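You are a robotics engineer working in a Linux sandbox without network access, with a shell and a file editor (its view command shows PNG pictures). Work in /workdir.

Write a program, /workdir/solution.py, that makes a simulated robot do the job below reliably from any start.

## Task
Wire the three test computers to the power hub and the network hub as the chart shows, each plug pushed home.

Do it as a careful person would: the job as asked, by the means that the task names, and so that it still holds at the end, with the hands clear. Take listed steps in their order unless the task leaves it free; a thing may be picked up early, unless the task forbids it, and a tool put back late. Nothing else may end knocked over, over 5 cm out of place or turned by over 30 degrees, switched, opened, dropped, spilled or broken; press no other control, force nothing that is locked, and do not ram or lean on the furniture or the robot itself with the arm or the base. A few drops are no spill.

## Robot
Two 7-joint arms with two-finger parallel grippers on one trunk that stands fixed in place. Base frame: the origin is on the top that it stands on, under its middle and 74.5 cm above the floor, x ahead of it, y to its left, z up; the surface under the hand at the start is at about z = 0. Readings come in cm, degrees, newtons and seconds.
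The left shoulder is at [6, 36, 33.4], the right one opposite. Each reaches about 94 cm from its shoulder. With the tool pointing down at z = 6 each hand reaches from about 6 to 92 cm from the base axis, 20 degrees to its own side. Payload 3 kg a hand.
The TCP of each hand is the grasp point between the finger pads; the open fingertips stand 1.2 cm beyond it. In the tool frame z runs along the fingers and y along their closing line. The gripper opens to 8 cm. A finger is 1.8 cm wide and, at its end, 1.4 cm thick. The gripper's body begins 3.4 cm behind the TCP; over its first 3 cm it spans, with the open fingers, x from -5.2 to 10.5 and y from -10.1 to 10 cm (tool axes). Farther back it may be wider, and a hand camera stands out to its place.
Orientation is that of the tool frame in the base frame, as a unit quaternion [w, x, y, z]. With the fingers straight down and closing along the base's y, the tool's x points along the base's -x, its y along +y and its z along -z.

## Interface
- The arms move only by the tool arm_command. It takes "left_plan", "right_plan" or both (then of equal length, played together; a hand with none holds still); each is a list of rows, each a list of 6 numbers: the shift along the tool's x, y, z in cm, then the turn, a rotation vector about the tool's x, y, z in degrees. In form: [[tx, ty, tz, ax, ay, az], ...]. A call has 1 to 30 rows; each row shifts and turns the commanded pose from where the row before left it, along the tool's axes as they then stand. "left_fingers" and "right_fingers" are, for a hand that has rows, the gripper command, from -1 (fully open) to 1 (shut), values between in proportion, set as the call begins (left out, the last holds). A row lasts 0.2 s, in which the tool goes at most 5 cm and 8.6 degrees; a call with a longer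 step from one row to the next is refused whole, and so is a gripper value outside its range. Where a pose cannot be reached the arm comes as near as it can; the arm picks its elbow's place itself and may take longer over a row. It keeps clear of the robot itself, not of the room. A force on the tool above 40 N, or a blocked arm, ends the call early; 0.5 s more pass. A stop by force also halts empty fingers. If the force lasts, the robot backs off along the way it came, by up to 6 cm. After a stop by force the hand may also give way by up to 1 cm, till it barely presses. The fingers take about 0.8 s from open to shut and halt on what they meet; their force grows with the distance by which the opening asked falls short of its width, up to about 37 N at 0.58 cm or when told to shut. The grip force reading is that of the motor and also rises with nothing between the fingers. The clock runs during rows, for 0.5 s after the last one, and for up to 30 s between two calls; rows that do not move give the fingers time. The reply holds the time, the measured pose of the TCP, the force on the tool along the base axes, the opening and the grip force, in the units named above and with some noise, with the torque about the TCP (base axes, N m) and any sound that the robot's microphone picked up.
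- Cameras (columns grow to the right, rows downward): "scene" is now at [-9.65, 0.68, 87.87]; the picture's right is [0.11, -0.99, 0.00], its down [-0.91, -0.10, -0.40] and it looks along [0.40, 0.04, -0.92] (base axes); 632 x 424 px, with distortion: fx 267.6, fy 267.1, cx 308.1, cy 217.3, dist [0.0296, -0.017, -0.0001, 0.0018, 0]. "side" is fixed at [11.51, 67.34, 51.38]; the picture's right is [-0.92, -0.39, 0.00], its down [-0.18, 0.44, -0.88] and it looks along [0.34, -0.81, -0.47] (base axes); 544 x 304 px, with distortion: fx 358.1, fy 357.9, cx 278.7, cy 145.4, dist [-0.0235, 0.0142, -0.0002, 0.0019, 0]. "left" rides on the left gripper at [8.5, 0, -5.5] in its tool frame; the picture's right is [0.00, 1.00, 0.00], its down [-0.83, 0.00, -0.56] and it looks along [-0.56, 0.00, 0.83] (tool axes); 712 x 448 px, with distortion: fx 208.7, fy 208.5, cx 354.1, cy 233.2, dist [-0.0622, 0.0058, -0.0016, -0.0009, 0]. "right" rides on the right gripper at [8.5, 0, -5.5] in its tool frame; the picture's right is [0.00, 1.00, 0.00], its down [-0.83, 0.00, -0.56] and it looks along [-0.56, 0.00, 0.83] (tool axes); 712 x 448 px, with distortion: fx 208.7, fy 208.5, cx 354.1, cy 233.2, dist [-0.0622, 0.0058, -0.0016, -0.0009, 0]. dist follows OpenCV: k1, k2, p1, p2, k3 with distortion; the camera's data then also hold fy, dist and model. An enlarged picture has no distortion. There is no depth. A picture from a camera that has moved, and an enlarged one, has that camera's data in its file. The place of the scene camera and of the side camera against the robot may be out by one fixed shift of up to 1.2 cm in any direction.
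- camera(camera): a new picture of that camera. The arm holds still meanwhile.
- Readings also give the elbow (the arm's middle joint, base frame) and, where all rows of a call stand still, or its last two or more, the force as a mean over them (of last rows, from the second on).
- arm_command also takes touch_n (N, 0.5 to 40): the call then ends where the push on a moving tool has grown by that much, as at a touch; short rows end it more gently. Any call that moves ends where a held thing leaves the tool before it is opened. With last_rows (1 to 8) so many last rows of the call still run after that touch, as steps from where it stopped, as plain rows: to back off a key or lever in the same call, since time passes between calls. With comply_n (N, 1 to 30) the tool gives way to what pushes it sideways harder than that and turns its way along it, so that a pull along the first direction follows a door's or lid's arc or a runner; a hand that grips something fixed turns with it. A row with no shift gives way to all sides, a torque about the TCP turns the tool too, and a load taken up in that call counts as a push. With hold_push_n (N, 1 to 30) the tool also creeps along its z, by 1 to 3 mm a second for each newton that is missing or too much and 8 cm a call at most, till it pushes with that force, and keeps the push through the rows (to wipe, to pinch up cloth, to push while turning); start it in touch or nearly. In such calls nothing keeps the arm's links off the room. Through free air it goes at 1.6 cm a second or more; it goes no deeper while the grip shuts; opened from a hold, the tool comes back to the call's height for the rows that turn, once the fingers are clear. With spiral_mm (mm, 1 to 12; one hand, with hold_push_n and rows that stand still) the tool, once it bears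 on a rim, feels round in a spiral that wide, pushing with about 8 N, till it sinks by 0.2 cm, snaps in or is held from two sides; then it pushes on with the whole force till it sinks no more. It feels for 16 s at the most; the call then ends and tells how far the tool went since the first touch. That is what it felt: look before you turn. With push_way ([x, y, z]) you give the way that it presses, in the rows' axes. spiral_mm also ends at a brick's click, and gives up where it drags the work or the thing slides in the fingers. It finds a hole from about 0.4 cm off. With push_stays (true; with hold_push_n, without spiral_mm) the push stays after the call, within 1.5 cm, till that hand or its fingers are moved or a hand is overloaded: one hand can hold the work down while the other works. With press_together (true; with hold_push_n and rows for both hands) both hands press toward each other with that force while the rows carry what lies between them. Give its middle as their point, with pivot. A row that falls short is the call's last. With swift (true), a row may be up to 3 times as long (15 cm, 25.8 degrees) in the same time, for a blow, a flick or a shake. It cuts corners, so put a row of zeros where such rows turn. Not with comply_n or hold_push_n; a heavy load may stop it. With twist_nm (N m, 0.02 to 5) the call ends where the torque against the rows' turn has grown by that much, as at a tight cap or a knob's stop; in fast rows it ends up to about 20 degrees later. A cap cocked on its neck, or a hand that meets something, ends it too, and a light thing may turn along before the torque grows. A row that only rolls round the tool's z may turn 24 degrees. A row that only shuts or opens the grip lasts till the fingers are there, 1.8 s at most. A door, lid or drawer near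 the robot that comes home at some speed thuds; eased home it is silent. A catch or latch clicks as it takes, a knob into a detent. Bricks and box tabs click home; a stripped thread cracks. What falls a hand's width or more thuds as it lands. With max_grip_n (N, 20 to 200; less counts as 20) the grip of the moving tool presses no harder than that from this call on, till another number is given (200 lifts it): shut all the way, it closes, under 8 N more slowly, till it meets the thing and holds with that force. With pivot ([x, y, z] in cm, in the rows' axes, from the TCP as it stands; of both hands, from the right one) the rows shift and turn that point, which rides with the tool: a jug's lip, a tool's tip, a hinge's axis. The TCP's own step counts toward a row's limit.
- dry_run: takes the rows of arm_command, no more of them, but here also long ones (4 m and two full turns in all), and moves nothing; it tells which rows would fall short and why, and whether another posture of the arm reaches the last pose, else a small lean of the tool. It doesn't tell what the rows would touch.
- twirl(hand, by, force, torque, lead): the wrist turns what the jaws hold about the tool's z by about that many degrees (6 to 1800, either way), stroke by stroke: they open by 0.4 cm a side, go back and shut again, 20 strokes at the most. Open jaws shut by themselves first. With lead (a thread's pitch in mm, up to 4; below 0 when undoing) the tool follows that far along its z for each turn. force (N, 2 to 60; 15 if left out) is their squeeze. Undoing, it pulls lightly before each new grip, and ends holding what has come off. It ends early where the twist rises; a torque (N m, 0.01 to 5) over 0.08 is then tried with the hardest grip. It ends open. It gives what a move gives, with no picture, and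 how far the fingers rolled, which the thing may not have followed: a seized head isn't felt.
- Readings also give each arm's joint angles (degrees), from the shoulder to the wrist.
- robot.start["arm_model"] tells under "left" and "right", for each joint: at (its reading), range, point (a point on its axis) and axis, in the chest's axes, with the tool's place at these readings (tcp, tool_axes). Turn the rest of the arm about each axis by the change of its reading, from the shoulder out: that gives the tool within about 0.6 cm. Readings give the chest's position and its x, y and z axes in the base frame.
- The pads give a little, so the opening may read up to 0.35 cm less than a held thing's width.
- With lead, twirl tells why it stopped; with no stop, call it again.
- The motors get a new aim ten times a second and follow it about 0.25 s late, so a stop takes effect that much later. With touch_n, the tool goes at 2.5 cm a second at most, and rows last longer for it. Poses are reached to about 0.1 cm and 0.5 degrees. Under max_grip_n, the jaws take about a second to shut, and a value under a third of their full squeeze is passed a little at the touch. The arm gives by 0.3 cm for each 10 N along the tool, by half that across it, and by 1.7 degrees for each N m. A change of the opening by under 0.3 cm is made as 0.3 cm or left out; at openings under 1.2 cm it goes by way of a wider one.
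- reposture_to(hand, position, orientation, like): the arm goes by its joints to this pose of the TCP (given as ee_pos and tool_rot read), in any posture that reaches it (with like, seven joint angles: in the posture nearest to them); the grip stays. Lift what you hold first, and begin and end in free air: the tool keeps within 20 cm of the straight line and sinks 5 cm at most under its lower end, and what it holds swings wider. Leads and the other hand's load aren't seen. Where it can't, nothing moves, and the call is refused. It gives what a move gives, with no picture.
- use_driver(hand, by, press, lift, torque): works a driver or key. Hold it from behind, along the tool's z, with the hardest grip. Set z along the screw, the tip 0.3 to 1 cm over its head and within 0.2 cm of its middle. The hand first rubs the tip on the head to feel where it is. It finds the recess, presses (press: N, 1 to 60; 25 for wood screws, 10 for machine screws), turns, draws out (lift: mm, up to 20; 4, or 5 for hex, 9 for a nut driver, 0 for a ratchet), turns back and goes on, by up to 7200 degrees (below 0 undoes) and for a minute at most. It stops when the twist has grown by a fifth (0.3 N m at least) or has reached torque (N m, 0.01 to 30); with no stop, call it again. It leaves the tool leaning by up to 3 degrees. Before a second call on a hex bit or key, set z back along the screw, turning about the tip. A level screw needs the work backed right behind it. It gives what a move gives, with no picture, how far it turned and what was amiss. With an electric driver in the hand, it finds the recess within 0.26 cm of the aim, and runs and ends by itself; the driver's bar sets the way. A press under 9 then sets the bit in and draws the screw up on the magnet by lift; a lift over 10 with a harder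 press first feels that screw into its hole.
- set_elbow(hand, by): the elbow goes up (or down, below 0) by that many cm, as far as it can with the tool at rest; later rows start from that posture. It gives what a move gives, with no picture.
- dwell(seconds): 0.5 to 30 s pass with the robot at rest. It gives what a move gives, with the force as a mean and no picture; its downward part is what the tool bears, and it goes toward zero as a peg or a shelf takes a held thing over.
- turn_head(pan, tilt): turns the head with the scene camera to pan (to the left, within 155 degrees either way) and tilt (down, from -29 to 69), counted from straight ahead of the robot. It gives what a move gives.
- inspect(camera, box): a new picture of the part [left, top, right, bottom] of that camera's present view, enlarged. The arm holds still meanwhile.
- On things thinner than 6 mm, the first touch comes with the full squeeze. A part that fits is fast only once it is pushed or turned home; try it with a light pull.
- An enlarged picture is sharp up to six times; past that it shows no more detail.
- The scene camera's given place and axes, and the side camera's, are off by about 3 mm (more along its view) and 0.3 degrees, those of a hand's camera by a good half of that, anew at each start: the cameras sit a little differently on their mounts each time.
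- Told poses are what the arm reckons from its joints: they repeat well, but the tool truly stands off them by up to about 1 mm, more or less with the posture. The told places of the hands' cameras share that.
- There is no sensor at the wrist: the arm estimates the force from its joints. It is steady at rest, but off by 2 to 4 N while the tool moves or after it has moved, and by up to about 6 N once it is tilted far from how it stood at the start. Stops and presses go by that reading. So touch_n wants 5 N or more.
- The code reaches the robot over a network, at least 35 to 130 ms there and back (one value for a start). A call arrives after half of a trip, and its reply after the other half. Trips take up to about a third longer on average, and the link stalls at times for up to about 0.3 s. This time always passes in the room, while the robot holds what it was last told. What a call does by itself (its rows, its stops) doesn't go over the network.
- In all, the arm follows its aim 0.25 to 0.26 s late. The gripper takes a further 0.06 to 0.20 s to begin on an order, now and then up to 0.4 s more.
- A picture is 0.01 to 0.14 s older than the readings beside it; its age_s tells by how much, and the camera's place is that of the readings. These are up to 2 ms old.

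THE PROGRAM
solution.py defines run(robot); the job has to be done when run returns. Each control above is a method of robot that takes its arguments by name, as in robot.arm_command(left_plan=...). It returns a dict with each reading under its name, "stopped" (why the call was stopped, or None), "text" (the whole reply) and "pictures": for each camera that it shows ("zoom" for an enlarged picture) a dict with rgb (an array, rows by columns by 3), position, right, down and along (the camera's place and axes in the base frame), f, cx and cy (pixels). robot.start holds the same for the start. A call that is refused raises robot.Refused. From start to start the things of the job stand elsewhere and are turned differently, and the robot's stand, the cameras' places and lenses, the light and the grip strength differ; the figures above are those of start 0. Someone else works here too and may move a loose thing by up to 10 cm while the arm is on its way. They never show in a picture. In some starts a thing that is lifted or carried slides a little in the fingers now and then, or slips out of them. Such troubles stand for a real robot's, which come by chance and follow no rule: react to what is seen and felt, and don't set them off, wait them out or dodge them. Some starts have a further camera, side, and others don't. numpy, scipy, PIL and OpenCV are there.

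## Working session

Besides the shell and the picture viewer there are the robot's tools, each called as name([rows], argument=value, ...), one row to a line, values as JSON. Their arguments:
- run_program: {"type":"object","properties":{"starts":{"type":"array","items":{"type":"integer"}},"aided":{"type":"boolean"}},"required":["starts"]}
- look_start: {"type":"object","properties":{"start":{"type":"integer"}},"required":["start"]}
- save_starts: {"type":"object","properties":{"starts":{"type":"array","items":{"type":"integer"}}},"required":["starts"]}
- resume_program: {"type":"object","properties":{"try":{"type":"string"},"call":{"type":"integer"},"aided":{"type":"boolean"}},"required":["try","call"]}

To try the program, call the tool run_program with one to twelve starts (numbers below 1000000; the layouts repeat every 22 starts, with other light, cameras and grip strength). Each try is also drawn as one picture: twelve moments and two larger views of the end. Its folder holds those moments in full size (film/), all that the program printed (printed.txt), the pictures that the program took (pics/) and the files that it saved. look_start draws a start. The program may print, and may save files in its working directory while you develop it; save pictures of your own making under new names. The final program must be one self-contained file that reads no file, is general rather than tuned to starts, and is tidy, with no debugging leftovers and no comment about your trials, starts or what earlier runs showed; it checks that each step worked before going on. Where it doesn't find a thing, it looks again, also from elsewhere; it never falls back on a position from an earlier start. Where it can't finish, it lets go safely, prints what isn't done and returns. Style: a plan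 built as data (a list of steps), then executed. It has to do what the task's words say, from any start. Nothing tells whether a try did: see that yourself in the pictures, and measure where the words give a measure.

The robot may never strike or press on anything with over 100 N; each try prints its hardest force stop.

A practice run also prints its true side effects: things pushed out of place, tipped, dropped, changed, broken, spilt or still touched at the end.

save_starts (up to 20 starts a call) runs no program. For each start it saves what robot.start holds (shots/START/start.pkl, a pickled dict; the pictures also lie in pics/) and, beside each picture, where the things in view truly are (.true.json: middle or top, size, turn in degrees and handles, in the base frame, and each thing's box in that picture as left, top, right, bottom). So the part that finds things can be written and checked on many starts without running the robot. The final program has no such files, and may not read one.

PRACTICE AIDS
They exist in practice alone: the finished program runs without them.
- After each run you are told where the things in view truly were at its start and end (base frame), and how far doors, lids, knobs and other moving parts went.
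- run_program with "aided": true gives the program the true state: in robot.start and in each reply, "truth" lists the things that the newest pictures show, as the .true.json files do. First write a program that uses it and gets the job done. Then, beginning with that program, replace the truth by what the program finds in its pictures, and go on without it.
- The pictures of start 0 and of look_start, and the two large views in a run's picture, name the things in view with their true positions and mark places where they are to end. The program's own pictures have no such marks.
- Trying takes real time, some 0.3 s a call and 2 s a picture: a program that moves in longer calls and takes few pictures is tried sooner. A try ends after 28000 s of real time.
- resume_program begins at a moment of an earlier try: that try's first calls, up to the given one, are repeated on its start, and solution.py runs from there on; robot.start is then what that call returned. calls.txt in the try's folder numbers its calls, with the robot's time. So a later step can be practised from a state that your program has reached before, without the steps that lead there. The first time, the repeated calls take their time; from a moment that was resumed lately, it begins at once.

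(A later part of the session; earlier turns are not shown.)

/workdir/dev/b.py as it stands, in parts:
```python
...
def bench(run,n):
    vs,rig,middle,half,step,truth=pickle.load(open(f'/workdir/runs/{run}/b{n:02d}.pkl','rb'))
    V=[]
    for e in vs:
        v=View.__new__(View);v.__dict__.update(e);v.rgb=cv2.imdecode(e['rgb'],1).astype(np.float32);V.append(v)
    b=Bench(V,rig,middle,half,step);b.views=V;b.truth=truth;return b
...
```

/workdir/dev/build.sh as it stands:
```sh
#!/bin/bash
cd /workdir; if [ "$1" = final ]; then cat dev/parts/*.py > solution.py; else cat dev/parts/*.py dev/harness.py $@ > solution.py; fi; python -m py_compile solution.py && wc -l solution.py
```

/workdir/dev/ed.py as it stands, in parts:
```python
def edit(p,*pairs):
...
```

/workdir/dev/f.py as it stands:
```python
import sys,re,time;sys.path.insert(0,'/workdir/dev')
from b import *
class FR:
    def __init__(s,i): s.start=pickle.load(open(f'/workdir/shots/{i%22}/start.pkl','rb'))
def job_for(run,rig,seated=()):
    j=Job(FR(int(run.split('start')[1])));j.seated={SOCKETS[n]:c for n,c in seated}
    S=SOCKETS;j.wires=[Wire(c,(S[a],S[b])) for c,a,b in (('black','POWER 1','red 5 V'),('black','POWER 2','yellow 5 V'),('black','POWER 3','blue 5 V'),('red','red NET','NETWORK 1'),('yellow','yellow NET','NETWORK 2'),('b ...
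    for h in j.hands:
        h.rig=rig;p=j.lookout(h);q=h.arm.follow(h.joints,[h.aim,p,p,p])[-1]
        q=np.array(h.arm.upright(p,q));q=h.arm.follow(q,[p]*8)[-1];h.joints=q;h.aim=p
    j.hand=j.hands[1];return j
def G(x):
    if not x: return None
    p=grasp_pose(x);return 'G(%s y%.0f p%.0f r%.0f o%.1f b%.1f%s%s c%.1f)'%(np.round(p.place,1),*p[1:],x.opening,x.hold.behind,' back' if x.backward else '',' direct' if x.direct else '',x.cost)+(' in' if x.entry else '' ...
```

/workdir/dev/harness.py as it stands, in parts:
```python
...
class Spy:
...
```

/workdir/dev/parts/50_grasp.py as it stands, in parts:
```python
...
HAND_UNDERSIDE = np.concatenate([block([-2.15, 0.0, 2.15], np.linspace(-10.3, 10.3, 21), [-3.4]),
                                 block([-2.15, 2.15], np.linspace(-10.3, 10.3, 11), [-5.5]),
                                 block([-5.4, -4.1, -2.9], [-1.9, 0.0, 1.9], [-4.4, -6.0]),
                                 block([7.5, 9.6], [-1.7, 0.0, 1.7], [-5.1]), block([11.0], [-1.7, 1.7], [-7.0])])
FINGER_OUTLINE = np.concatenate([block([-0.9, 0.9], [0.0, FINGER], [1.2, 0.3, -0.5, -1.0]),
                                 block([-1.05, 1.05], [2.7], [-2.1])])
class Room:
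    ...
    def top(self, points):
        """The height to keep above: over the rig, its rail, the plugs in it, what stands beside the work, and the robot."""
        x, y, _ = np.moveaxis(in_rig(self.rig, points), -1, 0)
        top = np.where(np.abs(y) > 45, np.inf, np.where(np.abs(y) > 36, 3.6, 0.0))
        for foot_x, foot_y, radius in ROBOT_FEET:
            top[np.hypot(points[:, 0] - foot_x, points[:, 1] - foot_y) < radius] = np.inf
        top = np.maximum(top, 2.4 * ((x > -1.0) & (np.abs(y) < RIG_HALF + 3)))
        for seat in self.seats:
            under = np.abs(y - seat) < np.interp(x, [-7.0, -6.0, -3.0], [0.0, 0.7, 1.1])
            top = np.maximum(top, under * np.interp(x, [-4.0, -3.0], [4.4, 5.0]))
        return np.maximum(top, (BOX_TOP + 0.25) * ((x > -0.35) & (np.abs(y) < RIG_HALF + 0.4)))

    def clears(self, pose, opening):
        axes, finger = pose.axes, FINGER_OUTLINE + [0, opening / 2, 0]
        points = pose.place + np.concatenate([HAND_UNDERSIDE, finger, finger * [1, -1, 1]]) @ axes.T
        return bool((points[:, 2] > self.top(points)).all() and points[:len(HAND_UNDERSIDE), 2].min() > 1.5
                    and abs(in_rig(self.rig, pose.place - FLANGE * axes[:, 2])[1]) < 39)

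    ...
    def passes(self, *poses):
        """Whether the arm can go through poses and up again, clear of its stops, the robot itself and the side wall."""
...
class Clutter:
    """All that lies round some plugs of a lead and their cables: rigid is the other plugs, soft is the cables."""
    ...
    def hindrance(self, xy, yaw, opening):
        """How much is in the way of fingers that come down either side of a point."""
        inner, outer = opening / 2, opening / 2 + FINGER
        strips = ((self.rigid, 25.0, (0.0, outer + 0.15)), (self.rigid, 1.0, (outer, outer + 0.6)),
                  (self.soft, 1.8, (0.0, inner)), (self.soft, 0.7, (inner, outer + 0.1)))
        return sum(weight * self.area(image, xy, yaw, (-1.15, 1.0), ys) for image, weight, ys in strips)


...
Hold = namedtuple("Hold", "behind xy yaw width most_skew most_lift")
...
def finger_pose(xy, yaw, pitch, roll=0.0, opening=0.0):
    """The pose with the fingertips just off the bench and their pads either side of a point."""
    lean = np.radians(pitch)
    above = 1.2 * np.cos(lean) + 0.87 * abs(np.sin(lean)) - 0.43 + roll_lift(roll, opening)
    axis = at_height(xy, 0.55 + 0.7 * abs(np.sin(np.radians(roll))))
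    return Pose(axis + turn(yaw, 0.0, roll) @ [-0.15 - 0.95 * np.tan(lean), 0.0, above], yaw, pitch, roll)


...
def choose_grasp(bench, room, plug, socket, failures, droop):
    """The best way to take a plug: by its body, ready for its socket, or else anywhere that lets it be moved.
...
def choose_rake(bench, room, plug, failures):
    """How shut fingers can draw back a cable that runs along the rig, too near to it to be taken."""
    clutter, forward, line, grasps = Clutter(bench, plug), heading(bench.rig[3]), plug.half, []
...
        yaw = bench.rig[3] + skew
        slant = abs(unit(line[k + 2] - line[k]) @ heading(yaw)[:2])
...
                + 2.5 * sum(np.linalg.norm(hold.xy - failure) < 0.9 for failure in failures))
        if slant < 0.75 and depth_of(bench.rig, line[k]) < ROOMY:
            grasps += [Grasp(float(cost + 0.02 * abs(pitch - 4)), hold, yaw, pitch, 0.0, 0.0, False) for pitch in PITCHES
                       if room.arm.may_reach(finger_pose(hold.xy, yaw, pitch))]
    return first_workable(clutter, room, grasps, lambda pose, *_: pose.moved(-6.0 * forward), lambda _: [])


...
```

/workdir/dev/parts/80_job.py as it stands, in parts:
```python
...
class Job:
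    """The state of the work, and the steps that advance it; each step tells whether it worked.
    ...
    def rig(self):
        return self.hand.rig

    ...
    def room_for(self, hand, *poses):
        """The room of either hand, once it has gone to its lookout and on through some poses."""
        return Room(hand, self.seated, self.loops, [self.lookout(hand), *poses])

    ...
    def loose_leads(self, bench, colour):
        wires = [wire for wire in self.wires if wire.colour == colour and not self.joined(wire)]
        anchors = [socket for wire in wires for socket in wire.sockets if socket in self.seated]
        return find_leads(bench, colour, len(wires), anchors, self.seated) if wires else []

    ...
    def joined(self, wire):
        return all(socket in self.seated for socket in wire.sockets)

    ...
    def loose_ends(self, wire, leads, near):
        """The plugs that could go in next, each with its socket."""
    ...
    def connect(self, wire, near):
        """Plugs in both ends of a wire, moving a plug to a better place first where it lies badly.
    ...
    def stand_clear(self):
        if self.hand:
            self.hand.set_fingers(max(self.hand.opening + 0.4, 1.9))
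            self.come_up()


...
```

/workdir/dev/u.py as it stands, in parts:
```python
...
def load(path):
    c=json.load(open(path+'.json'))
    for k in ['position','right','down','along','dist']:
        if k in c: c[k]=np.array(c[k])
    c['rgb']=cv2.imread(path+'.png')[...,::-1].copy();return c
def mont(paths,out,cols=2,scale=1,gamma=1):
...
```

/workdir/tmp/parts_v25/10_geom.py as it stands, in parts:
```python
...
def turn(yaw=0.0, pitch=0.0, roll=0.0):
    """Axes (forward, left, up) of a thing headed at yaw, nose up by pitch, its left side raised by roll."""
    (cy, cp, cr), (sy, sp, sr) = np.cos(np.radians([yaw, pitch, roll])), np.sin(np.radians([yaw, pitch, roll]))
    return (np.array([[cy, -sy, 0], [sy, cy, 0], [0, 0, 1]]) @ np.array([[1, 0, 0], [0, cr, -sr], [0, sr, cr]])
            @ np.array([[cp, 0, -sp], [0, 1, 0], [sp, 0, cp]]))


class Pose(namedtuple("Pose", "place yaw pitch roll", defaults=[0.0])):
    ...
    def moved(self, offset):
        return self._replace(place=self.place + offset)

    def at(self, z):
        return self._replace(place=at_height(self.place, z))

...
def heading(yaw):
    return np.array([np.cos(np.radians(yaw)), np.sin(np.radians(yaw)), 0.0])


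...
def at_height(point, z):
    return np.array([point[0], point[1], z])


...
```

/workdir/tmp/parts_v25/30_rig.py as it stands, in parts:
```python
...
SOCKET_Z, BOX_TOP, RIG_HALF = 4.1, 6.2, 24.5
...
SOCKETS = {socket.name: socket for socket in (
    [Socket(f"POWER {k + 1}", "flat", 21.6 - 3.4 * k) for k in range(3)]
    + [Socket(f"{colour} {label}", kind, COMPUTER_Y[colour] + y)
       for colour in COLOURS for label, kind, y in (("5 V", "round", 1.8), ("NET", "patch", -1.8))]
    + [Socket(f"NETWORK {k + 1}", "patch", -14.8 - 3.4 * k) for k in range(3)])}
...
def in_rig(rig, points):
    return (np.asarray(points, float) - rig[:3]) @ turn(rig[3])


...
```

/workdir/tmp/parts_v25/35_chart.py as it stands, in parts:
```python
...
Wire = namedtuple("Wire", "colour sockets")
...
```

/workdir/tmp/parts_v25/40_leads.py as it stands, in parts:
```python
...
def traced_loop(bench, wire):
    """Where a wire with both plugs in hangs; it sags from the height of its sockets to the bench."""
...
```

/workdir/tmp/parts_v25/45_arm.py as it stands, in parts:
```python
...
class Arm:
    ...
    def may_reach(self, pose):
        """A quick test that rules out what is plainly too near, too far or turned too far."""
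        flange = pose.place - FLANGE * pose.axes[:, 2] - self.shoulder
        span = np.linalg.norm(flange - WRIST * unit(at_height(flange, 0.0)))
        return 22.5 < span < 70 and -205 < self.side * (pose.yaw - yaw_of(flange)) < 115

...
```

View /workdir/tmp/a.png

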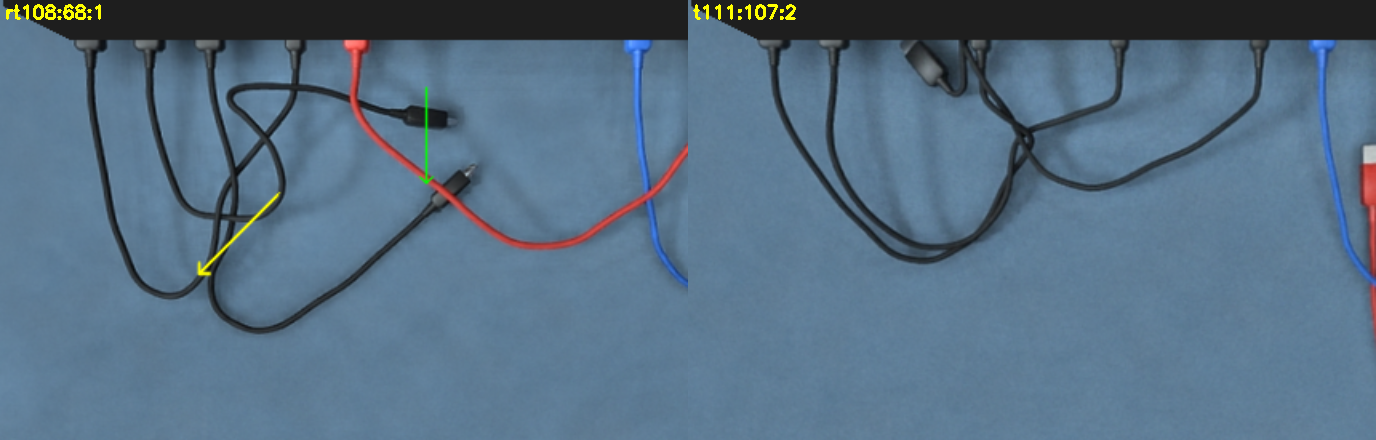

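```bash
cd /workdir; ls -t dev/*.py tmp/*.py | head -40; grep -l "resum" dev/*.py tmp/*.py; ls runs | head -60 | tr '\n' ' '; cat dev/parts/45_arm.py | head -30; grep calibrate runs/042_start108/log.txt
```

```text
dev/harness.py
tmp/e.py
tmp/t22.py
tmp/t21.py
tmp/t20.py
tmp/t18.py
tmp/t15.py
tmp/sol_old.py
tmp/t17.py
tmp/t16.py
tmp/x1.py
dev/mock.py
dev/s.py
tmp/snag.py
tmp/t14.py
tmp/t13.py
tmp/t9.py
tmp/t12.py
tmp/t11.py
tmp/t10.py
dev/p.py
dev/q.py
tmp/t6.py
tmp/t8.py
tmp/t7.py
dev/exp10.py
dev/w.py
tmp/t5.py
dev/exp9.py
tmp/t4.py
tmp/t3.py
dev/exp8.py
dev/lay2.py
dev/e.py
tmp/t2.py
dev/g.py
tmp/t1.py
dev/f.py
dev/m.py
dev/lay.py
003_start0 004_start0 005_start0 006_start0 007_start0 007_start12 007_start5 008_start13 008_start2 009_start0 010_start0 011_start1 011_start12 011_start3 011_start5 011_start9 012_start0 012_start2 013_start0 013_start2 013_start4 013_start6 014_start0 015_start6 016_start2 016_start6 017_start2 018_start28 019_start50 020_start22 021_start23 022_start66 022_start67 022_start68 022_start69 022_start70 022_start71 022_start72 022_start73 022_start74 022_start75 022_start76 023_start77 023_start78 023_start79 023_start80 023_start81 023_start82 023_start83 023_start84 023_start85 023_start86 023_start87 024_start89 025_start83 026_start35 027_start31 027_start32 027_start34 028_start27 

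# ------------------------------------------------------------------ the arms

WRIST, FLANGE = 8.8, 20.7


def steps_between(poses, stride, degrees):
    """The poses on straight lines through given ones, at most a stride and so many degrees apart."""
    points = []
    for last, pose in zip(poses, poses[1:]):
        turning = np.linalg.norm(np.subtract(pose[1:], last[1:]))
        count = int(np.ceil(max(np.linalg.norm(pose.place - last.place) / stride, turning / degrees, 1e-6)))
        points += [last.toward(pose, k / count) for k in range(1, count + 1)]
    return points


class Arm:
    """A model of an arm, which foretells how its joints go: each step is the least that moves the tool as told."""

    MARGINS = np.array([6.0, 6.0, 6.0, 3.5, 8.0, 8.0, 8.0])

    def __init__(self, start, name):
        model, chest = start["arm_model"][name], np.array(start["chest axes"], float)
        self.side = 1.0 if name == "left" else -1.0
        self.points = start["chest position"] + np.array(model["point"]) @ chest
        self.hinges, self.tool = unit(np.array(model["axis"]) @ chest), (np.array(model["tool_axes"]) @ chest).T
        self.tcp, self.shoulder = start["chest position"] + np.array(model["tcp"]) @ chest, self.points[1]
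        self.at, self.range = np.array(model["at"]), np.array(model["range"]).T

  #9 calibrate right -> True [40.49 -7.03  4.19  0.03] [-0.   -0.13  0.29]
  #19 calibrate left -> True [40.52 -6.98  4.11  0.1 ] [-0.06  0.11  0.2 ]
```

```bash
cd /workdir; python - <<'EOF'
import pickle,numpy as np,json
s=pickle.load(open('shots/20/start.pkl','rb'))
def L(x):
    if isinstance(x,dict): return {k:L(v) for k,v in x.items()}
    if isinstance(x,np.ndarray): return x.tolist()
    return x
keep={k:L(s[k]) for k in ('arm_model','chest axes','chest position')}
open('tmp/res.py','w').write('''
_K=%r
class _R(Spy):
    def __init__(s,r):
        Spy.__init__(s,r);s.start={**_K,**r.start};s.start['pictures']={n:r.camera(camera=n)['pictures'][n] for n in ('left','right')}
def run(robot):
    job=Job(_R(robot));S=SOCKETS
    job.wires=[Wire(c,(S[a],S[b])) for c,a,b in (('black','POWER 1','red 5 V'),('black','POWER 2','yellow 5 V'),('black','POWER 3','blue 5 V'),('red','red NET','NETWORK 1'),('yellow','yellow NET','NETWORK 2'),('blue','blue NET','NETWORK 3'))]
    job.seated={s:w.colour for w in job.wires for s in w.sockets if s.name not in ('yellow 5 V','blue 5 V','yellow NET','NETWORK 2')}
    for h,r,c in zip(job.hands,([40.49,-7.03,4.19,0.03],[40.52,-6.98,4.11,0.1]),([0,-0.13,0.29],[-0.06,0.11,0.2])): h.rig=np.array(r);h.shift=np.array(c)
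    job.hand=min(job.hands,key=lambda h:h.tcp[2])
    for w in job.wires[1:3]:
        if not job.connect(w,None): break
    job.stand_clear();print(len(job.seated))
'''%keep)
EOF
dev/build.sh tmp/res.py; cp -r dev/parts tmp/parts_v26
```

```text
2235 solution.py
```

resume_program(try="042_start108", call=362)

```text
start 108: the program ran to its end; ended at 714 s after 40 calls; force stops 0; side effects: none; picture: runs/043_start108/film.png
truly, at the start (base frame, cm): power lead middle [23.0, 11.1, 0.3]; flat power plug middle [29.5, 18.8, 0.5], turned -54.0 degrees; round power plug middle [32.3, 15.1, 0.6], turned -54.0 degrees; power lead middle [21.3, 3.7, 0.3]; flat power plug middle [30.1, 8.7, 0.5], turned -73.0 degrees; round power plug middle [31.4, 4.3, 0.6], turned -73.0 degrees; power lead middle [19.3, -4.7, 0.3]; flat power plug middle [28.9, -1.5, 0.5], turned -85.0 degrees; round power plug middle [29.4, -6.1, 0.6], turned -85.0 degrees; red patch lead middle [21.9, -17.6, 0.4]; red patch plug middle [31.2, -19.8, 0.6], turned -122.0 degrees; red patch plug middle [31.1, -23.4, 0.6], turned -111.0 degrees; yellow patch lead middle [24.4, -36.8, 0.3]; yellow patch plug middle [34.2, -33.7, 0.6], turned -85.0 degrees; yellow patch plug middle [34.6, -38.2, 0.6], turned -85.0 degrees; blue patch lead middle [23.7, -12.5, 0.4]
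truly, at the end (base frame, cm): power lead middle [29.9, 9.6, 2.6]; flat power plug middle [39.1, 14.6, 4.2], turned -90.0 degrees; round power plug middle [39.1, 2.8, 4.1], turned -91.0 degrees; power lead middle [31.0, 6.1, 2.5]; flat power plug middle [39.1, 11.2, 4.2], turned -90.0 degrees; round power plug middle [34.6, -5.7, 0.8], turned -156.0 degrees; power lead middle [27.2, 4.4, 1.3]; flat power plug middle [39.1, 7.7, 4.2], turned -87.0 degrees; round power plug middle [30.4, -6.0, 0.6], turned -139.0 degrees; red patch lead middle [31.0, -11.3, 3.3]; red patch plug middle [39.3, -0.8, 4.2], turned -92.0 degrees; red patch plug middle [39.4, -21.8, 4.2], turned -90.0 degrees; yellow patch lead middle [22.0, -37.3, 0.3]; yellow patch plug middle [31.6, -33.1, 0.6], turned -79.0 degrees; yellow patch plug middle [31.7, -36.1, 0.6], turned -70.0 degrees; blue patch lead middle [29.9, -22.4, 2.2]
8
```

```bash
cd /workdir; cut -c1-200 runs/043_start108/log.txt | grep -v loose_leads
```

```text
  #2 loose_ends -> (E(<black round [34.8 -4.6] y-98 s0.92 w1.06> yellow 5 V t0.0 False))
  #2 choose_grasp B01 L -> None
  #2 choose_grasp B01 R -> None
  #2 choose_end -> None
  #5 loose_ends -> (E(<black round [34.7 -4.7] y-96 s0.84 w1.00> yellow 5 V t0.0 False))
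  #5 choose_grasp B02 L -> None
  #5 choose_grasp B02 R -> None
  #5 choose_end -> None
  #8 loose_ends -> (E(<black round [34.7 -4.5] y-95 s0.97 w1.02> yellow 5 V t0.0 False))
  #8 choose_rake B03 L <black round [34.7 -4.5] y-95 s0.97 w1.02> -> None None
  #8 choose_rake B03 R <black round [34.7 -4.5] y-95 s0.97 w1.02> -> None None
  #8 choose_fetch B03 L <black round [34.7 -4.5] y-95 s0.97 w1.02> -> None None
  #8 choose_fetch B03 R <black round [34.7 -4.5] y-95 s0.97 w1.02> -> G([32.6  8.5  1.5] y21 p12 r0 o1.3 b16.3 c4.0) in[-0.2  0.6] leave P([28.1 13.8  2. ] y21 p12 r0)
  #13 still_there B04 -> False
  #13 pick_up -> False () 6.90
  #17 loose_ends -> (E(<black round [34.8 -4.3] y-95 s0.98 w1.07> yellow 5 V t0.0 False))
  #17 choose_rake B05 R <black round [34.8 -4.3] y-95 s0.98 w1.07> -> None None
  #17 choose_rake B05 L <black round [34.8 -4.3] y-95 s0.98 w1.07> -> None None
  #17 choose_fetch B05 R <black round [34.8 -4.3] y-95 s0.98 w1.07> -> G([32.6  8.8  1.5] y21 p12 r0 o2.0 b16.3 c3.8) in[-0.2  0.6] leave P([28.1 14.   2. ] y21 p12 r0)
  #17 choose_fetch B05 L <black round [34.8 -4.3] y-95 s0.98 w1.07> -> None None
  #28 pick_up -> False (0.07) 18.55
  #31 loose_ends -> (E(<black round [34.7 -5.8] y-68 s0.96 w0.96> yellow 5 V t0.0 False))
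  #31 choose_rake B06 R <black round [34.7 -5.8] y-68 s0.96 w0.96> -> None None
  #31 choose_rake B06 L <black round [34.7 -5.8] y-68 s0.96 w0.96> -> None None
  #31 choose_fetch B06 R <black round [34.7 -5.8] y-68 s0.96 w0.96> -> None None
  #31 choose_fetch B06 L <black round [34.7 -5.8] y-68 s0.96 w0.96> -> None None
  #31 choose_grasp B06 R -> None
  #31 choose_grasp B06 L -> None
  #31 choose_end -> None
  #34 loose_ends -> (E(<black round [34.8 -5.9] y-67 s0.93 w0.99> yellow 5 V t0.0 False))
  #34 choose_rake B07 R <black round [34.8 -5.9] y-67 s0.93 w0.99> -> None None
  #34 choose_rake B07 L <black round [34.8 -5.9] y-67 s0.93 w0.99> -> None None
  #34 choose_fetch B07 R <black round [34.8 -5.9] y-67 s0.93 w0.99> -> None None
  #34 choose_fetch B07 L <black round [34.8 -5.9] y-67 s0.93 w0.99> -> None None
  #34 choose_grasp B07 R -> None
  #34 choose_grasp B07 L -> None
  #34 choose_end -> None
  #37 loose_ends -> (E(<black round [34.8 -5.8] y-68 s0.96 w0.99> yellow 5 V t0.0 False))
  #37 choose_rake B08 R <black round [34.8 -5.8] y-68 s0.96 w0.99> -> None None
  #37 choose_rake B08 L <black round [34.8 -5.8] y-68 s0.96 w0.99> -> None None
  #37 choose_fetch B08 R <black round [34.8 -5.8] y-68 s0.96 w0.99> -> None None
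  #37 choose_fetch B08 L <black round [34.8 -5.8] y-68 s0.96 w0.99> -> None None
  #37 choose_grasp B08 R -> None
  #37 choose_grasp B08 L -> None
  #37 choose_end -> None
  #37 connect POWER 2-yellow 5 V -> False t=708 cpu=32 
```

```bash
cd /workdir; cat > tmp/t23.py <<'EOF'
import sys;sys.path.insert(0,'/workdir/tmp')
from t14 import *
def st(n):
    b=bench('043_start108',n);j=job_for('043_start108',b.rig)
    j.seated={s:w.colour for w in j.wires for s in w.sockets if s.name not in ('yellow 5 V','blue 5 V','yellow NET','NETWORK 2')}
    j.loops={w:traced_loop(b,w) for w in j.wires if j.joined(w)}
    return b,j,j.loose_ends(j.wires[1],j.loose_leads(b,'black'),None)[0]
if __name__=='__main__':
  b,j,e=st(3);p=e.plug;print(in_rig(b.rig,at_height(p.xy,0)),BOX_TOP)
  for h in j.hands:
    room=j.room_for(h)
    for dy in (-2,-1,0,1,2):
        row=[]
        for pitch in (28,20,12,4,-4,-10):
            pose=finger_pose(p.xy+[1.9,dy],0,pitch)
            axes,finger=pose.axes,FINGER_OUTLINE
            pts=pose.place+np.concatenate([HAND_UNDERSIDE,finger,finger*[1,-1,1]])@axes.T
            bad=pts[:,2]<=room.top(pts)
            row.append('%d:%s%s%s'%(pitch,'R' if room.arm.may_reach(pose) else '-','C' if room.clears(pose,0) else str(np.round(in_rig(b.rig,pts[bad][:1])+[0,0,b.rig[2]],1)),'P' if room.passes(pose.at(8.4),pose,pose.moved([-6,0,0]),pose.moved([-6,0,6])) else '-'))
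        print(h.name,dy,*row)
  ims=[]
  for n in (3,6):
    b=bench('043_start108',n);im=np.clip(b.rgb*np.array([95,125,150]),0,255).astype(np.uint8)[...,::-1].copy();im[~b.seen]=30
    ims.append(tag(cv2.resize(im[25:300,130:560],None,fx=1.6,fy=1.6),n))
  mont(ims,'/workdir/tmp/a.png',2)
EOF
python tmp/t23.py
```

```text
[-5.802  2.536 -4.11 ] 6.2
right -2 28:RC- 20:RC- 12:RC- 4:R[[-2.2 -9.8  4.9]]P -4:R[[-1.6 -9.8  4.6]]P -10:R[[-1.2 -9.8  4.4]]P
right -1 28:RC- 20:RC- 12:RC- 4:R[[-2.2 -8.8  4.9]]P -4:R[[-1.6 -8.8  4.6]]P -10:R[[-1.2 -8.8  4.4]]P
right 0 28:RC- 20:RC- 12:R[[-3.7  5.2  3.7]]- 4:R[[-2.2  5.6  4.9]]P -4:R[[-1.6  5.6  4.6]]P -10:R[[-1.2  5.6  4.4]]P
right 1 28:R[[-4.6  6.2  3.9]]- 20:R[[-4.1  6.2  3.9]]- 12:R[[-3.7  6.2  3.7]]- 4:R[[-2.2  5.6  4.9]]P -4:R[[-1.6  5.6  4.6]]P -10:R[[-1.2  5.6  4.4]]P
right 2 28:R[[-3.2  6.   1. ]]- 20:R[[-3.1  6.   0.7]]- 12:R[[-3.1  6.   0.5]]P 4:R[[-2.2  5.6  4.9]]P -4:R[[-1.6  5.6  4.6]]P -10:R[[-1.2  5.6  4.4]]P
left -2 28:RC- 20:RC- 12:RCP 4:R[[-2.2 -9.8  4.9]]P -4:R[[-1.6 -9.8  4.6]]P -10:R[[-1.2 -9.8  4.4]]P
left -1 28:RC- 20:RC- 12:RCP 4:R[[-2.2 -8.8  4.9]]P -4:R[[-1.6 -8.8  4.6]]P -10:R[[-1.2 -8.8  4.4]]P
left 0 28:RC- 20:RC- 12:R[[-3.7  5.2  3.7]]P 4:R[[-2.2  5.6  4.9]]P -4:R[[-1.6  5.6  4.6]]P -10:R[[-1.2  5.6  4.4]]P
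left 1 28:R[[-4.6  6.2  3.9]]- 20:R[[-4.1  6.2  3.9]]- 12:R[[-3.7  6.2  3.7]]P 4:R[[-2.2  5.6  4.9]]P -4:R[[-1.6  5.6  4.6]]P -10:R[[-1.2  5.6  4.4]]P
left 2 28:R[[-3.2  6.   1. ]]- 20:R[[-3.1  6.   0.7]]- 12:R[[-3.1  6.   0.5]]P 4:R[[-2.2  5.6  4.9]]P -4:R[[-1.6  5.6  4.6]]P -10:R[[-1.2  5.6  4.4]]P
```

View /workdir/tmp/a.png

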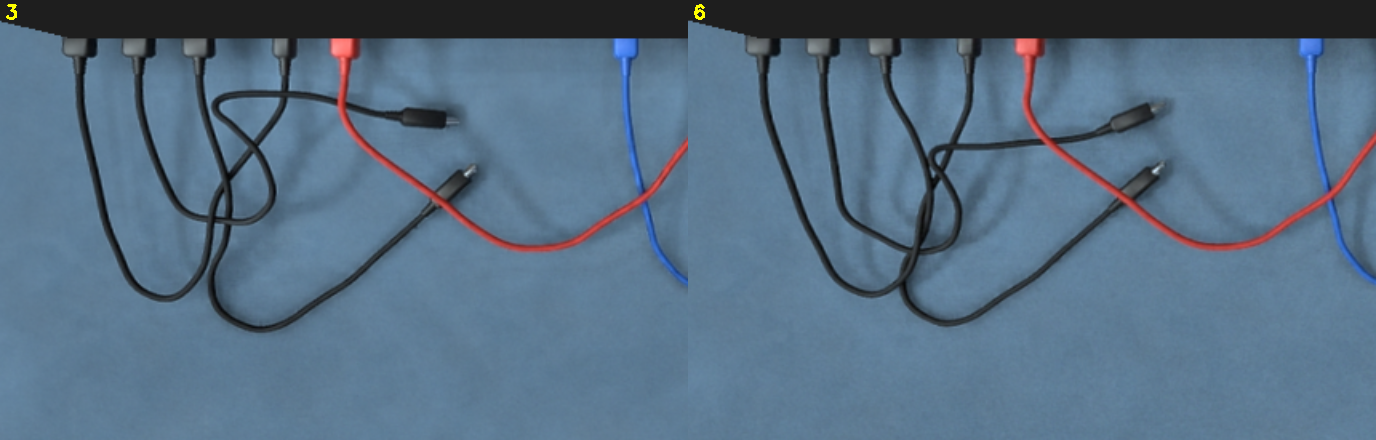

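```bash
cd /workdir; cat > tmp/e.py <<'EOF'
from ed import edit
edit('parts/50_grasp.py',
("np.interp(x, [-7.0, -6.0, -3.0], [0.0, 0.7, 1.1])","np.interp(x, [-7.0, -6.0, -3.4, -2.9], [0.0, 0.7, 0.75, 1.1])"),
("""    clutter, forward, line, grasps = Clutter(bench, plug), heading(bench.rig[3]), plug.half, []
    for k, skew in itertools.product(range(25), (0.0, 20.0, -20.0)):
""","""    clutter, forward, line, grasps = Clutter(bench, plug), heading(bench.rig[3]), plug.half, []
    for k, skew, aside in itertools.product(range(25), (0.0, 20.0, -20.0), (0.0, 0.7, -0.7)):
"""),
("""        hold = Hold(k / 2, line[k] + (1.5 + 0.4 * (k < 5) + 2 * slant) * heading(yaw)[:2], yaw, 0.0, 0.0, 0.0)
        cost = (0.1 * abs(k - 6) + 3 * slant + 0.02 * abs(skew) + clutter.hindrance(hold.xy, yaw, 0.0)
""","""        hold = Hold(k / 2, line[k] + turn(yaw)[:2, :2] @ [1.5 + 0.4 * (k < 5) + 2 * slant, aside], yaw, 0.0, 0.0, 0.0)
        cost = (0.1 * abs(k - 6) + 3 * slant + 0.02 * abs(skew) + abs(aside) + clutter.hindrance(hold.xy, yaw, 0.0)
"""))
EOF
cd dev; PYTHONPATH=. python ../tmp/e.py; cd ..; dev/build.sh final; cat > tmp/t24.py <<'EOF'
import sys;sys.path.insert(0,'/workdir/tmp')
from t23 import *
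for n in (2,3,5,6,7):
    b,j,e=st(n)
    for h in j.hands:
        t=time.process_time();g=choose_rake(b,j.room_for(h),e.plug,[]);print(n,h.name,G(g),round(time.process_time()-t,1),G(choose_grasp(b,j.room_for(h),e.plug,e.socket,[],0)))
EOF
python tmp/t24.py
```

```text
2107 solution.py
2 right None 0.9 None
2 left G([36.4 -4.7  1.5] y0 p12 r0 o0.0 b0.0 c1.1) leave 0.2 None
3 right None 0.9 None
3 left G([36.5 -4.7  1.5] y0 p12 r0 o0.0 b0.5 c1.6) leave 0.2 None
5 right None 0.9 None
5 left None 0.4 None
6 right None 0.9 None
6 left G([35.6 -4.3  1.5] y0 p12 r0 o0.0 b2.5 c1.9) leave 0.2 None
7 right None 0.8 None
7 left G([35.4 -4.5  1.5] y0 p12 r0 o0.0 b2.5 c1.7) leave 0.2 None
```

```bash
cd /workdir; cat dev/parts/10_geom.py dev/parts/20_fingers.py dev/parts/30_rig.py dev/parts/35_chart.py
```

```text
"""Wires the three test computers to the power hub and the network hub as the chart shows.

Lengths are in cm, angles in degrees and forces in N, in the base frame unless said otherwise.
"""
import functools
import itertools
from collections import Counter, namedtuple

import cv2
import numpy as np
from scipy import ndimage, signal
from scipy.spatial.transform import Rotation

UP = np.array([0.0, 0.0, 1.0])
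TOOL_DOWN = np.diag([-1.0, 1.0, -1.0])
CAMERA_PLACE = np.array([8.5, 0.0, -5.5])
CAMERA_AXES = np.array([[0.0, 1.0, 0.0], [-0.8266, 0.0, -0.5628], [-0.5628, 0.0, 0.8266]])


# ------------------------------------------------------------------ geometry

def turn(yaw=0.0, pitch=0.0, roll=0.0):
    """Axes (forward, left, up) of a thing headed at yaw, nose up by pitch, its left side raised by roll."""
    (cy, cp, cr), (sy, sp, sr) = np.cos(np.radians([yaw, pitch, roll])), np.sin(np.radians([yaw, pitch, roll]))
    return (np.array([[cy, -sy, 0], [sy, cy, 0], [0, 0, 1]]) @ np.array([[1, 0, 0], [0, cr, -sr], [0, sr, cr]])
            @ np.array([[cp, 0, -sp], [0, 1, 0], [sp, 0, cp]]))


class Pose(namedtuple("Pose", "place yaw pitch roll", defaults=[0.0])):
    """A tool that points down with its camera behind; pitch swings the fingers forward, roll to the left."""

    @property
    def axes(self):
        return turn(*self[1:]) @ TOOL_DOWN

    def moved(self, offset):
        return self._replace(place=self.place + offset)

    def at(self, z):
        return self._replace(place=at_height(self.place, z))

    def toward(self, other, share):
        return Pose(*(a + (b - a) * share for a, b in zip(self, other)))


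def heading(yaw):
    return np.array([np.cos(np.radians(yaw)), np.sin(np.radians(yaw)), 0.0])


def yaw_of(vector):
    return float(np.degrees(np.arctan2(vector[1], vector[0])))


def wrap(angle):
    return (angle + 180.0) % 360.0 - 180.0


def unit(vectors):
    return vectors / (np.linalg.norm(vectors, axis=-1, keepdims=True) + 1e-12)


def at_height(point, z):
    return np.array([point[0], point[1], z])


def block(xs, ys, zs):
    return np.array(list(itertools.product(xs, ys, zs)), float)


def smoothstep(value, low, high):
    return np.clip((value - low) / (high - low), 0.0, 1.0)


# ------------------------------------------------------------------ pictures

def sample(image, uv):
    """Values of an image at an array of pixel positions."""
    flat = np.asarray(uv, np.float32).reshape(-1, 2)
    padded = np.zeros((-(-len(flat) // 1024) * 1024, 2), np.float32)
    padded[:len(flat)] = flat
    values = cv2.remap(image, padded.reshape(-1, 1024, 2), None, cv2.INTER_LINEAR,
                       borderMode=cv2.BORDER_REPLICATE)
    values = values.reshape(len(padded), *image.shape[2:])[:len(flat)]
    return values.reshape(*np.shape(uv)[:-1], *image.shape[2:])


class View:
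    """A picture with the place and the lens of its camera; of a hand camera, also with the tool's pose."""

    def __init__(self, picture, shift=(0.0, 0.0, 0.0)):
        self.rgb = np.asarray(picture["rgb"], np.float32)
        self.axes = np.array([picture["right"], picture["down"], picture["along"]], float)
        self.tool = self.axes.T @ CAMERA_AXES
        self.tcp = np.asarray(picture["position"], float) - self.tool @ CAMERA_PLACE
        self.eye = np.asarray(picture["position"], float) + self.tool @ shift
        self.focal = np.array([picture["f"], picture.get("fy", picture["f"])], float)
        self.centre = np.array([picture["cx"], picture["cy"]], float)
        self.dist = np.asarray(picture.get("dist", np.zeros(5)), float)
        self.size = np.array(self.rgb.shape[1::-1])

    def project(self, points):
        local = (np.asarray(points, float) - self.eye) @ self.axes.T
        xy = local[..., :2] / np.maximum(local[..., 2:], 1e-3)
        if self.dist.any():
            k1, k2, p1, p2, k3 = self.dist
            x, y = xy[..., 0], xy[..., 1]
            r2 = np.minimum(x * x + y * y, 9.0)
            radial = 1 + r2 * (k1 + r2 * (k2 + r2 * k3))
            xy = np.stack([x * radial + 2 * p1 * x * y + p2 * (r2 + 2 * x * x),
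                           y * radial + p1 * (r2 + 2 * y * y) + 2 * p2 * x * y], -1)
        return xy * self.focal + self.centre

    def rays(self, uv):
        """Directions of the pixels of an enlarged picture, which has no distortion."""
        xy = (np.asarray(uv, float) - self.centre) / self.focal
        return unit(xy @ self.axes[:2] + self.axes[2])

    def holds(self, uv, margin=0):
        return ((uv >= margin) & (uv <= self.size - 1 - margin)).all(-1)

    def pixels_per_cm(self, point):
        return self.focal[0] / ((np.asarray(point) - self.eye) @ self.axes[2])

    def grey(self, blur=0.8):
        return cv2.GaussianBlur(self.rgb.mean(-1), (0, 0), blur)


def find_steps(image, uv, normals, reach):
    """Where along each normal the image rises most steeply: (offset in pixels, steepness)."""
    steps = np.arange(-np.ceil(reach) - 1, np.ceil(reach) + 1.25, 0.5)
    tangents = normals[:, ::-1] * [1, -1]
    lines = uv[:, None] + steps[:, None] * normals[:, None]
    profile = sum(sample(image, lines + k * tangents[:, None]) for k in (-1.5, 0.0, 1.5)) / 3
    slope = profile[:, 2:] - profile[:, :-2]
    nearness = 1 - 0.4 * (steps[2:-2] / (reach + 1)) ** 2
    best = 1 + np.argmax(slope[:, 1:-1] * nearness, 1)
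    before, peak, after = (slope[np.arange(len(uv)), best + k] for k in (-1, 0, 1))
    fine = np.clip(0.5 * (before - after) / np.minimum(before - 2 * peak + after, -1e-6), -1, 1)
    return steps[1:-1][best] + 0.5 * fine, peak


Edges = namedtuple("Edges", "view image points normals")


def fit_edges(outline, place, start, spread, reaches, least):
    """Moves a model until its edges lie on those of the pictures.

    outline(params) lists Edges: points in the model's own frame, and picture normals along which
    the image rises there. place(params, points) puts such points into the base frame. spread is
    how far each parameter may be from start, reaches are the search widths (cm) round by round,
    and least is the faintest step that counts. Returns the parameters and the share of the edge
    points that were found where the model has them.
    """
    params, share = np.array(start, float), 0.0
    for reach in reaches:
        found, total = [], 0
        for view, image, points, normals in outline(params):
            placed = place(params, points)
            uv = view.project(placed)
            inside = view.holds(uv, 3)
            if not inside.any():
                continue
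            scale = view.pixels_per_cm(placed.mean(0))
            offset, steep = find_steps(image, uv[inside], normals[inside], max(reach * scale, 2.0))
            keep = steep > least
            normals = normals[inside][keep]
            found.append((view, points[inside][keep], normals, uv[inside][keep] + offset[keep, None] * normals, scale))
            total += inside.sum()
        if sum(len(item[1]) for item in found) < 8:
            return params, 0.0

        def misses(values):
            return np.concatenate([((view.project(place(values, points)) - goal) * normals).sum(1) / scale
                                   for view, points, normals, goal, scale in found])

        tolerance = max(reach / 4, 0.012)
        for _ in range(5):
            miss = misses(params)
            nudges = np.diag(np.asarray(spread) * 1e-3)
            slope = np.stack([(misses(params + nudge) - miss) / 1e-3 for nudge in nudges], 1)
            weight = 1 / (1 + (miss / tolerance) ** 2) ** 2 / (3 * tolerance) ** 2
            step = np.linalg.solve(slope.T @ (slope * weight[:, None]) + np.eye(len(params)),
                                   -slope.T @ (weight * miss) - (params - start) / spread)
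            params = params + step * spread
        share = float((np.abs(misses(params)) < 0.03).sum() / total)
    return params, share


def segment(a, b, count):
    """Points spread along a line, with its direction at each."""
    a, b = np.asarray(a, float), np.asarray(b, float)
    return a + np.linspace(0, 1, count)[:, None] * (b - a), np.tile(unit(b - a), (count, 1))


def picture_normals(view, points, tangents, toward):
    """Picture normals of edges in space, each pointing to the side where `toward` leads."""
    uv = view.project(points)
    normals = unit(view.project(points + 0.01 * tangents) - uv)[:, ::-1] * [1, -1]
    return normals * np.sign(((view.project(points + 0.01 * toward) - uv) * normals).sum(1))[:, None]


# ------------------------------------------------------------------ the fingers, to calibrate a hand camera

def camera_shift(view, opening):
    """How far a hand camera sits from its told place (tool axes), from a picture of the open fingers."""
    tcp, axes, grey = view.tcp, view.tool, np.sqrt(view.grey())
    seams = []
    for side in (-1, 1):
        rear, top = side * (opening / 2 + 0.95), side * (opening / 2 + 0.807)
        for a, b in (([0.87, rear, -0.4], [0.87, rear, 0.85]), ([0.8, top, -0.51], [-0.7, top, -0.51])):
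            points, tangents = segment(a, b, 20)
            normals = picture_normals(view, tcp + points @ axes.T, tangents @ axes.T, side * axes[:, 1])
            seams.append(Edges(view, grey, points, normals))

    def place(shift, points):
        return tcp + (points - shift) @ axes.T

    points, normals = (np.concatenate([getattr(s, part) for s in seams]) for part in ("points", "normals"))
    tries = np.array(list(itertools.product(np.arange(-0.56, 0.6, 0.08), repeat=3)))
    uv = view.project(place(tries[:, None], points))
    rise = sample(grey, uv + 2.5 * normals) - sample(grey, uv - 2.5 * normals)
    start = tries[np.argmax(np.clip(rise, -1, 1.5).sum(1))]
    shift, share = fit_edges(lambda _: seams, place, start, [1, 1, 1], (0.12, 0.06, 0.04), 0.08)
    return shift if share > 0.7 else None


# ------------------------------------------------------------------ the rig

COLOURS = ("red", "yellow", "blue")
SOCKET_Z, BOX_TOP, RIG_HALF = 4.1, 6.2, 24.5
COMPUTER_Y = {"red": 8.0, "yellow": 0.0, "blue": -8.0}
Socket = namedtuple("Socket", "name kind y")
SOCKETS = {socket.name: socket for socket in (
    [Socket(f"POWER {k + 1}", "flat", 21.6 - 3.4 * k) for k in range(3)]
    + [Socket(f"{colour} {label}", kind, COMPUTER_Y[colour] + y)
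       for colour in COLOURS for label, kind, y in (("5 V", "round", 1.8), ("NET", "patch", -1.8))]
    + [Socket(f"NETWORK {k + 1}", "patch", -14.8 - 3.4 * k) for k in range(3)])}
MOUTHS = {"flat": (0.645, 0.27), "round": (0.32, 0.32), "patch": (0.63, 0.45)}


def on_rig(rig, points):
    """Base-frame places of points given from the middle of the row of sockets; rig is x, y, z, yaw."""
    return rig[:3] + np.asarray(points, float) @ turn(rig[3]).T


def in_rig(rig, points):
    return (np.asarray(points, float) - rig[:3]) @ turn(rig[3])


def depth_of(rig, xy):
    """How far in front of the sockets a place is."""
    return -in_rig(rig, at_height(xy, 0.0))[0]


def across_of(rig, xy):
    """How far to the left of the rig's middle a place is."""
    return in_rig(rig, at_height(xy, 0.0))[1]


def socket_place(rig, socket):
    return on_rig(rig, [0.0, socket.y, 0.0])


def rim(socket):
    """Points on the inner edge of a socket's pale rim, with their tangents and outward directions."""
    half_y, half_z = MOUTHS[socket.kind]
    if socket.kind == "round":
        angle = np.radians(np.arange(0, 360, 15))
        outward = np.stack([0 * angle, np.cos(angle), np.sin(angle)], 1)
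        points = half_y * outward
    else:
        sides = [(segment([0, -0.85 * half_y, s * half_z], [0, 0.85 * half_y, s * half_z], 7)[0], [0, 0, s])
                 for s in (-1, 1)]
        sides += [(segment([0, s * half_y, -0.7 * half_z], [0, s * half_y, 0.7 * half_z], 5)[0], [0, s, 0])
                  for s in (-1, 1)]
        points = np.concatenate([side for side, _ in sides])
        outward = np.concatenate([np.tile(way, (len(side), 1)) for side, way in sides]).astype(float)
    return points + [0, socket.y, 0], np.cross([1.0, 0.0, 0.0], outward), outward


def rim_edges(view, rig, sockets):
    points, tangents, outward = (np.concatenate(part) for part in zip(*map(rim, sockets)))
    axes = turn(rig[3])
    normals = picture_normals(view, on_rig(rig, points), tangents @ axes.T, outward @ axes.T)
    return Edges(view, np.sqrt(view.grey(0.7)), points, normals)


def search_rims(view, rig, sockets):
    """The rig shifted and turned on the bench to where its rims match the picture best."""
    edges = rim_edges(view, rig, sockets)
    gap = 0.04 * view.pixels_per_cm(rig[:3]) * edges.normals
    steps = np.arange(-2.0, 2.01, 0.06)
    shifts = np.array([[x, y, 0.0] for x in steps for y in steps])
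    found = []
    for yaw in rig[3] + np.arange(-3.0, 3.1, 0.75):
        uv = view.project(on_rig(np.append(rig[:3], yaw), edges.points)[None] + shifts[:, None])
        rise = (sample(edges.image, uv + gap) - sample(edges.image, uv - 2 * gap)) * view.holds(uv, 2)
        match = np.clip(rise, -1.0, 1.0).sum(1)
        found.append((match.max(), np.append(rig[:3] + shifts[np.argmax(match)], yaw)))
    return max(found, key=lambda item: item[0])[1]


def fit_rims(views, rig, sockets, spread):
    """The rig's pose refined on the rims of the given sockets, and how well they fit."""
    edges = [rim_edges(view, rig, sockets) for view in views]
    return fit_edges(lambda _: edges, on_rig, rig, spread, (0.15, 0.08, 0.05), 0.06)


def flatten(view, origin, down, right, shape, step):
    """The picture laid onto a plane: pixel (row, column) is at origin + step * (row * down + column * right)."""
    rows, columns = np.mgrid[:shape[0], :shape[1]]
    uv = view.project(origin + step * (rows[..., None] * np.asarray(down) + columns[..., None] * np.asarray(right)))
    return sample(view.rgb, uv), view.holds(uv)


def paint(rgb):
    """How clearly each pixel has each of the three strong colours, from 0 to 1."""
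    red, green, blue = np.moveaxis(np.log(rgb + 8.0), -1, 0)
    return {"red": smoothstep(red - np.maximum(green, blue), 0.3, 0.65),
            "yellow": smoothstep(np.minimum(red, green) - blue, 0.35, 0.7) * smoothstep(green - red, -0.65, -0.45),
            "blue": smoothstep(blue - red, 0.65, 0.95) * smoothstep(blue - green, 0.2, 0.4)}


def spot_rig(view):
    """The rig's rough pose from the tops of the three computers, or None."""
    step, best = 0.25, (0.5, None)
    top = np.pad(np.ones((28, 28), np.float32), 6)
    top = cv2.GaussianBlur(top / top.sum(), (0, 0), 1.6)
    for yaw in np.arange(-30, 31, 2.5):
        axes = turn(yaw)
        corner = np.array([45.0, 0.0, BOX_TOP]) + axes @ [37.5, 62.5, 0.0]
        rgb, seen = flatten(view, corner, -axes[:, 0], -axes[:, 1], (300, 500), step)
        match = sum(np.roll(cv2.filter2D((share * seen).astype(np.float32), -1, top),
                            round(COMPUTER_Y[colour] / step), 1) for colour, share in paint(rgb).items()) / 3
        row, column = np.unravel_index(np.argmax(match), match.shape)
        if match[row, column] > best[0]:
            face = corner - axes @ [row * step + 3.5, column * step, 0.0]
            best = (match[row, column], np.array([face[0], face[1], SOCKET_Z, yaw]))
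    return best[1]


# ------------------------------------------------------------------ the chart

CHART_FOOT, CHART_LEAN = 9.8, 31.0
Wire = namedtuple("Wire", "colour sockets")


def colour_name(rgb):
    """The name of a colour on the chart; rgb is given as a share of the paper's."""
    shares = paint(np.asarray(rgb) * 200)
    strongest = max(shares, key=shares.get)
    return strongest if shares[strongest] > 0.3 else "black" if np.mean(rgb) < 0.33 else "grey"


def read_chart(view, rig):
    """The wires of the chart that leans somewhere behind the rig, or None if the picture doesn't give them all."""
    for side, yaw in sorted(itertools.product(np.arange(-9.0, 9.1, 1.5), repeat=2), key=np.linalg.norm):
        wires = read_chart_at(view, at_height(on_rig(rig, [CHART_FOOT, side, 0.0]), 0.0), rig[3] + yaw)
        if wires:
            return wires
    return None


def read_chart_at(view, foot, yaw):
    """The wires of a chart with the middle of its foot at a place, or None if they don't make a whole wiring.

    Each wire drops from its two terminals to a level of its own, so equal drops belong together.
    """
    per_cm, axes = 12, turn(yaw)
    down = -axes @ turn(0, 90 - CHART_LEAN)[:, 0]
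    corner = foot + 20 * axes[:, 1] - 22 * down
    rgb, _ = flatten(view, corner, down, -axes[:, 1], (18 * per_cm, 40 * per_cm), 1 / per_cm)
    rgb = cv2.GaussianBlur(rgb, (0, 0), 0.8)
    paper = cv2.dilate(cv2.blur(rgb, (5, 5)), np.ones((6 * per_cm, 2 * per_cm)), anchor=(per_cm, 0))
    shade = rgb / np.maximum(paper, 1.0)
    ink = shade.min(-1) < 0.68
    boxes = np.flatnonzero(ink[:8 * per_cm].mean(1) > 0.7)
    if not len(boxes):
        return None
    top = boxes[-1] + per_cm // 2
    stubs, count = ndimage.label(ink[top - 1:top + 2].all(0))
    columns = [int(round(np.flatnonzero(stubs == k + 1).mean())) for k in range(count)
               if 0.2 * per_cm < (stubs == k + 1).sum() < 0.9 * per_cm]
    columns = [column for column in columns if per_cm <= column < 39 * per_cm]
    if len(columns) != len(SOCKETS):
        return None

    labels = {"black": [f"POWER {k}" for k in (1, 2, 3)], "grey": [f"NETWORK {k}" for k in (1, 2, 3)],
              **{colour: [f"{colour} 5 V", f"{colour} NET"] for colour in COLOURS}}
    upright = ndimage.binary_opening(ink, np.ones((int(0.8 * per_cm), 2)))
    ends = []
    for column in columns:
        beside = shade[top - int(1.5 * per_cm):top - int(0.8 * per_cm), [column - 11, column - 10, column + 10, column + 11]]
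        free = labels[colour_name(np.median(beside, (0, 1)))]
        drop = np.flatnonzero(upright[:, column - 5:column + 6].any(1))
        if not free or not len(drop):
            return None
        ends.append((drop[-1], column, SOCKETS[free.pop(0)], colour_name(shade[top, column])))

    wires = []
    ends.sort(key=lambda end: end[0])
    for first, second in zip(ends[::2], ends[1::2]):
        (drop, left, a, colour), (other_drop, right, b, other_colour) = sorted((first, second), key=lambda end: end[1])
        level = (drop + other_drop) // 2
        joined = abs(drop - other_drop) < 0.6 * per_cm and ink[level - 5:level + 1, left:right].any(0).mean() > 0.7
        kinds = {a.kind, b.kind} == ({"flat", "round"} if colour == "black" else {"patch"})
        if not (joined and kinds and colour == other_colour):
            return None
        wires.append(Wire(colour, (a, b)))
    return wires if sorted(wire.colour for wire in wires) == sorted(("black",) * 3 + COLOURS) else None
```

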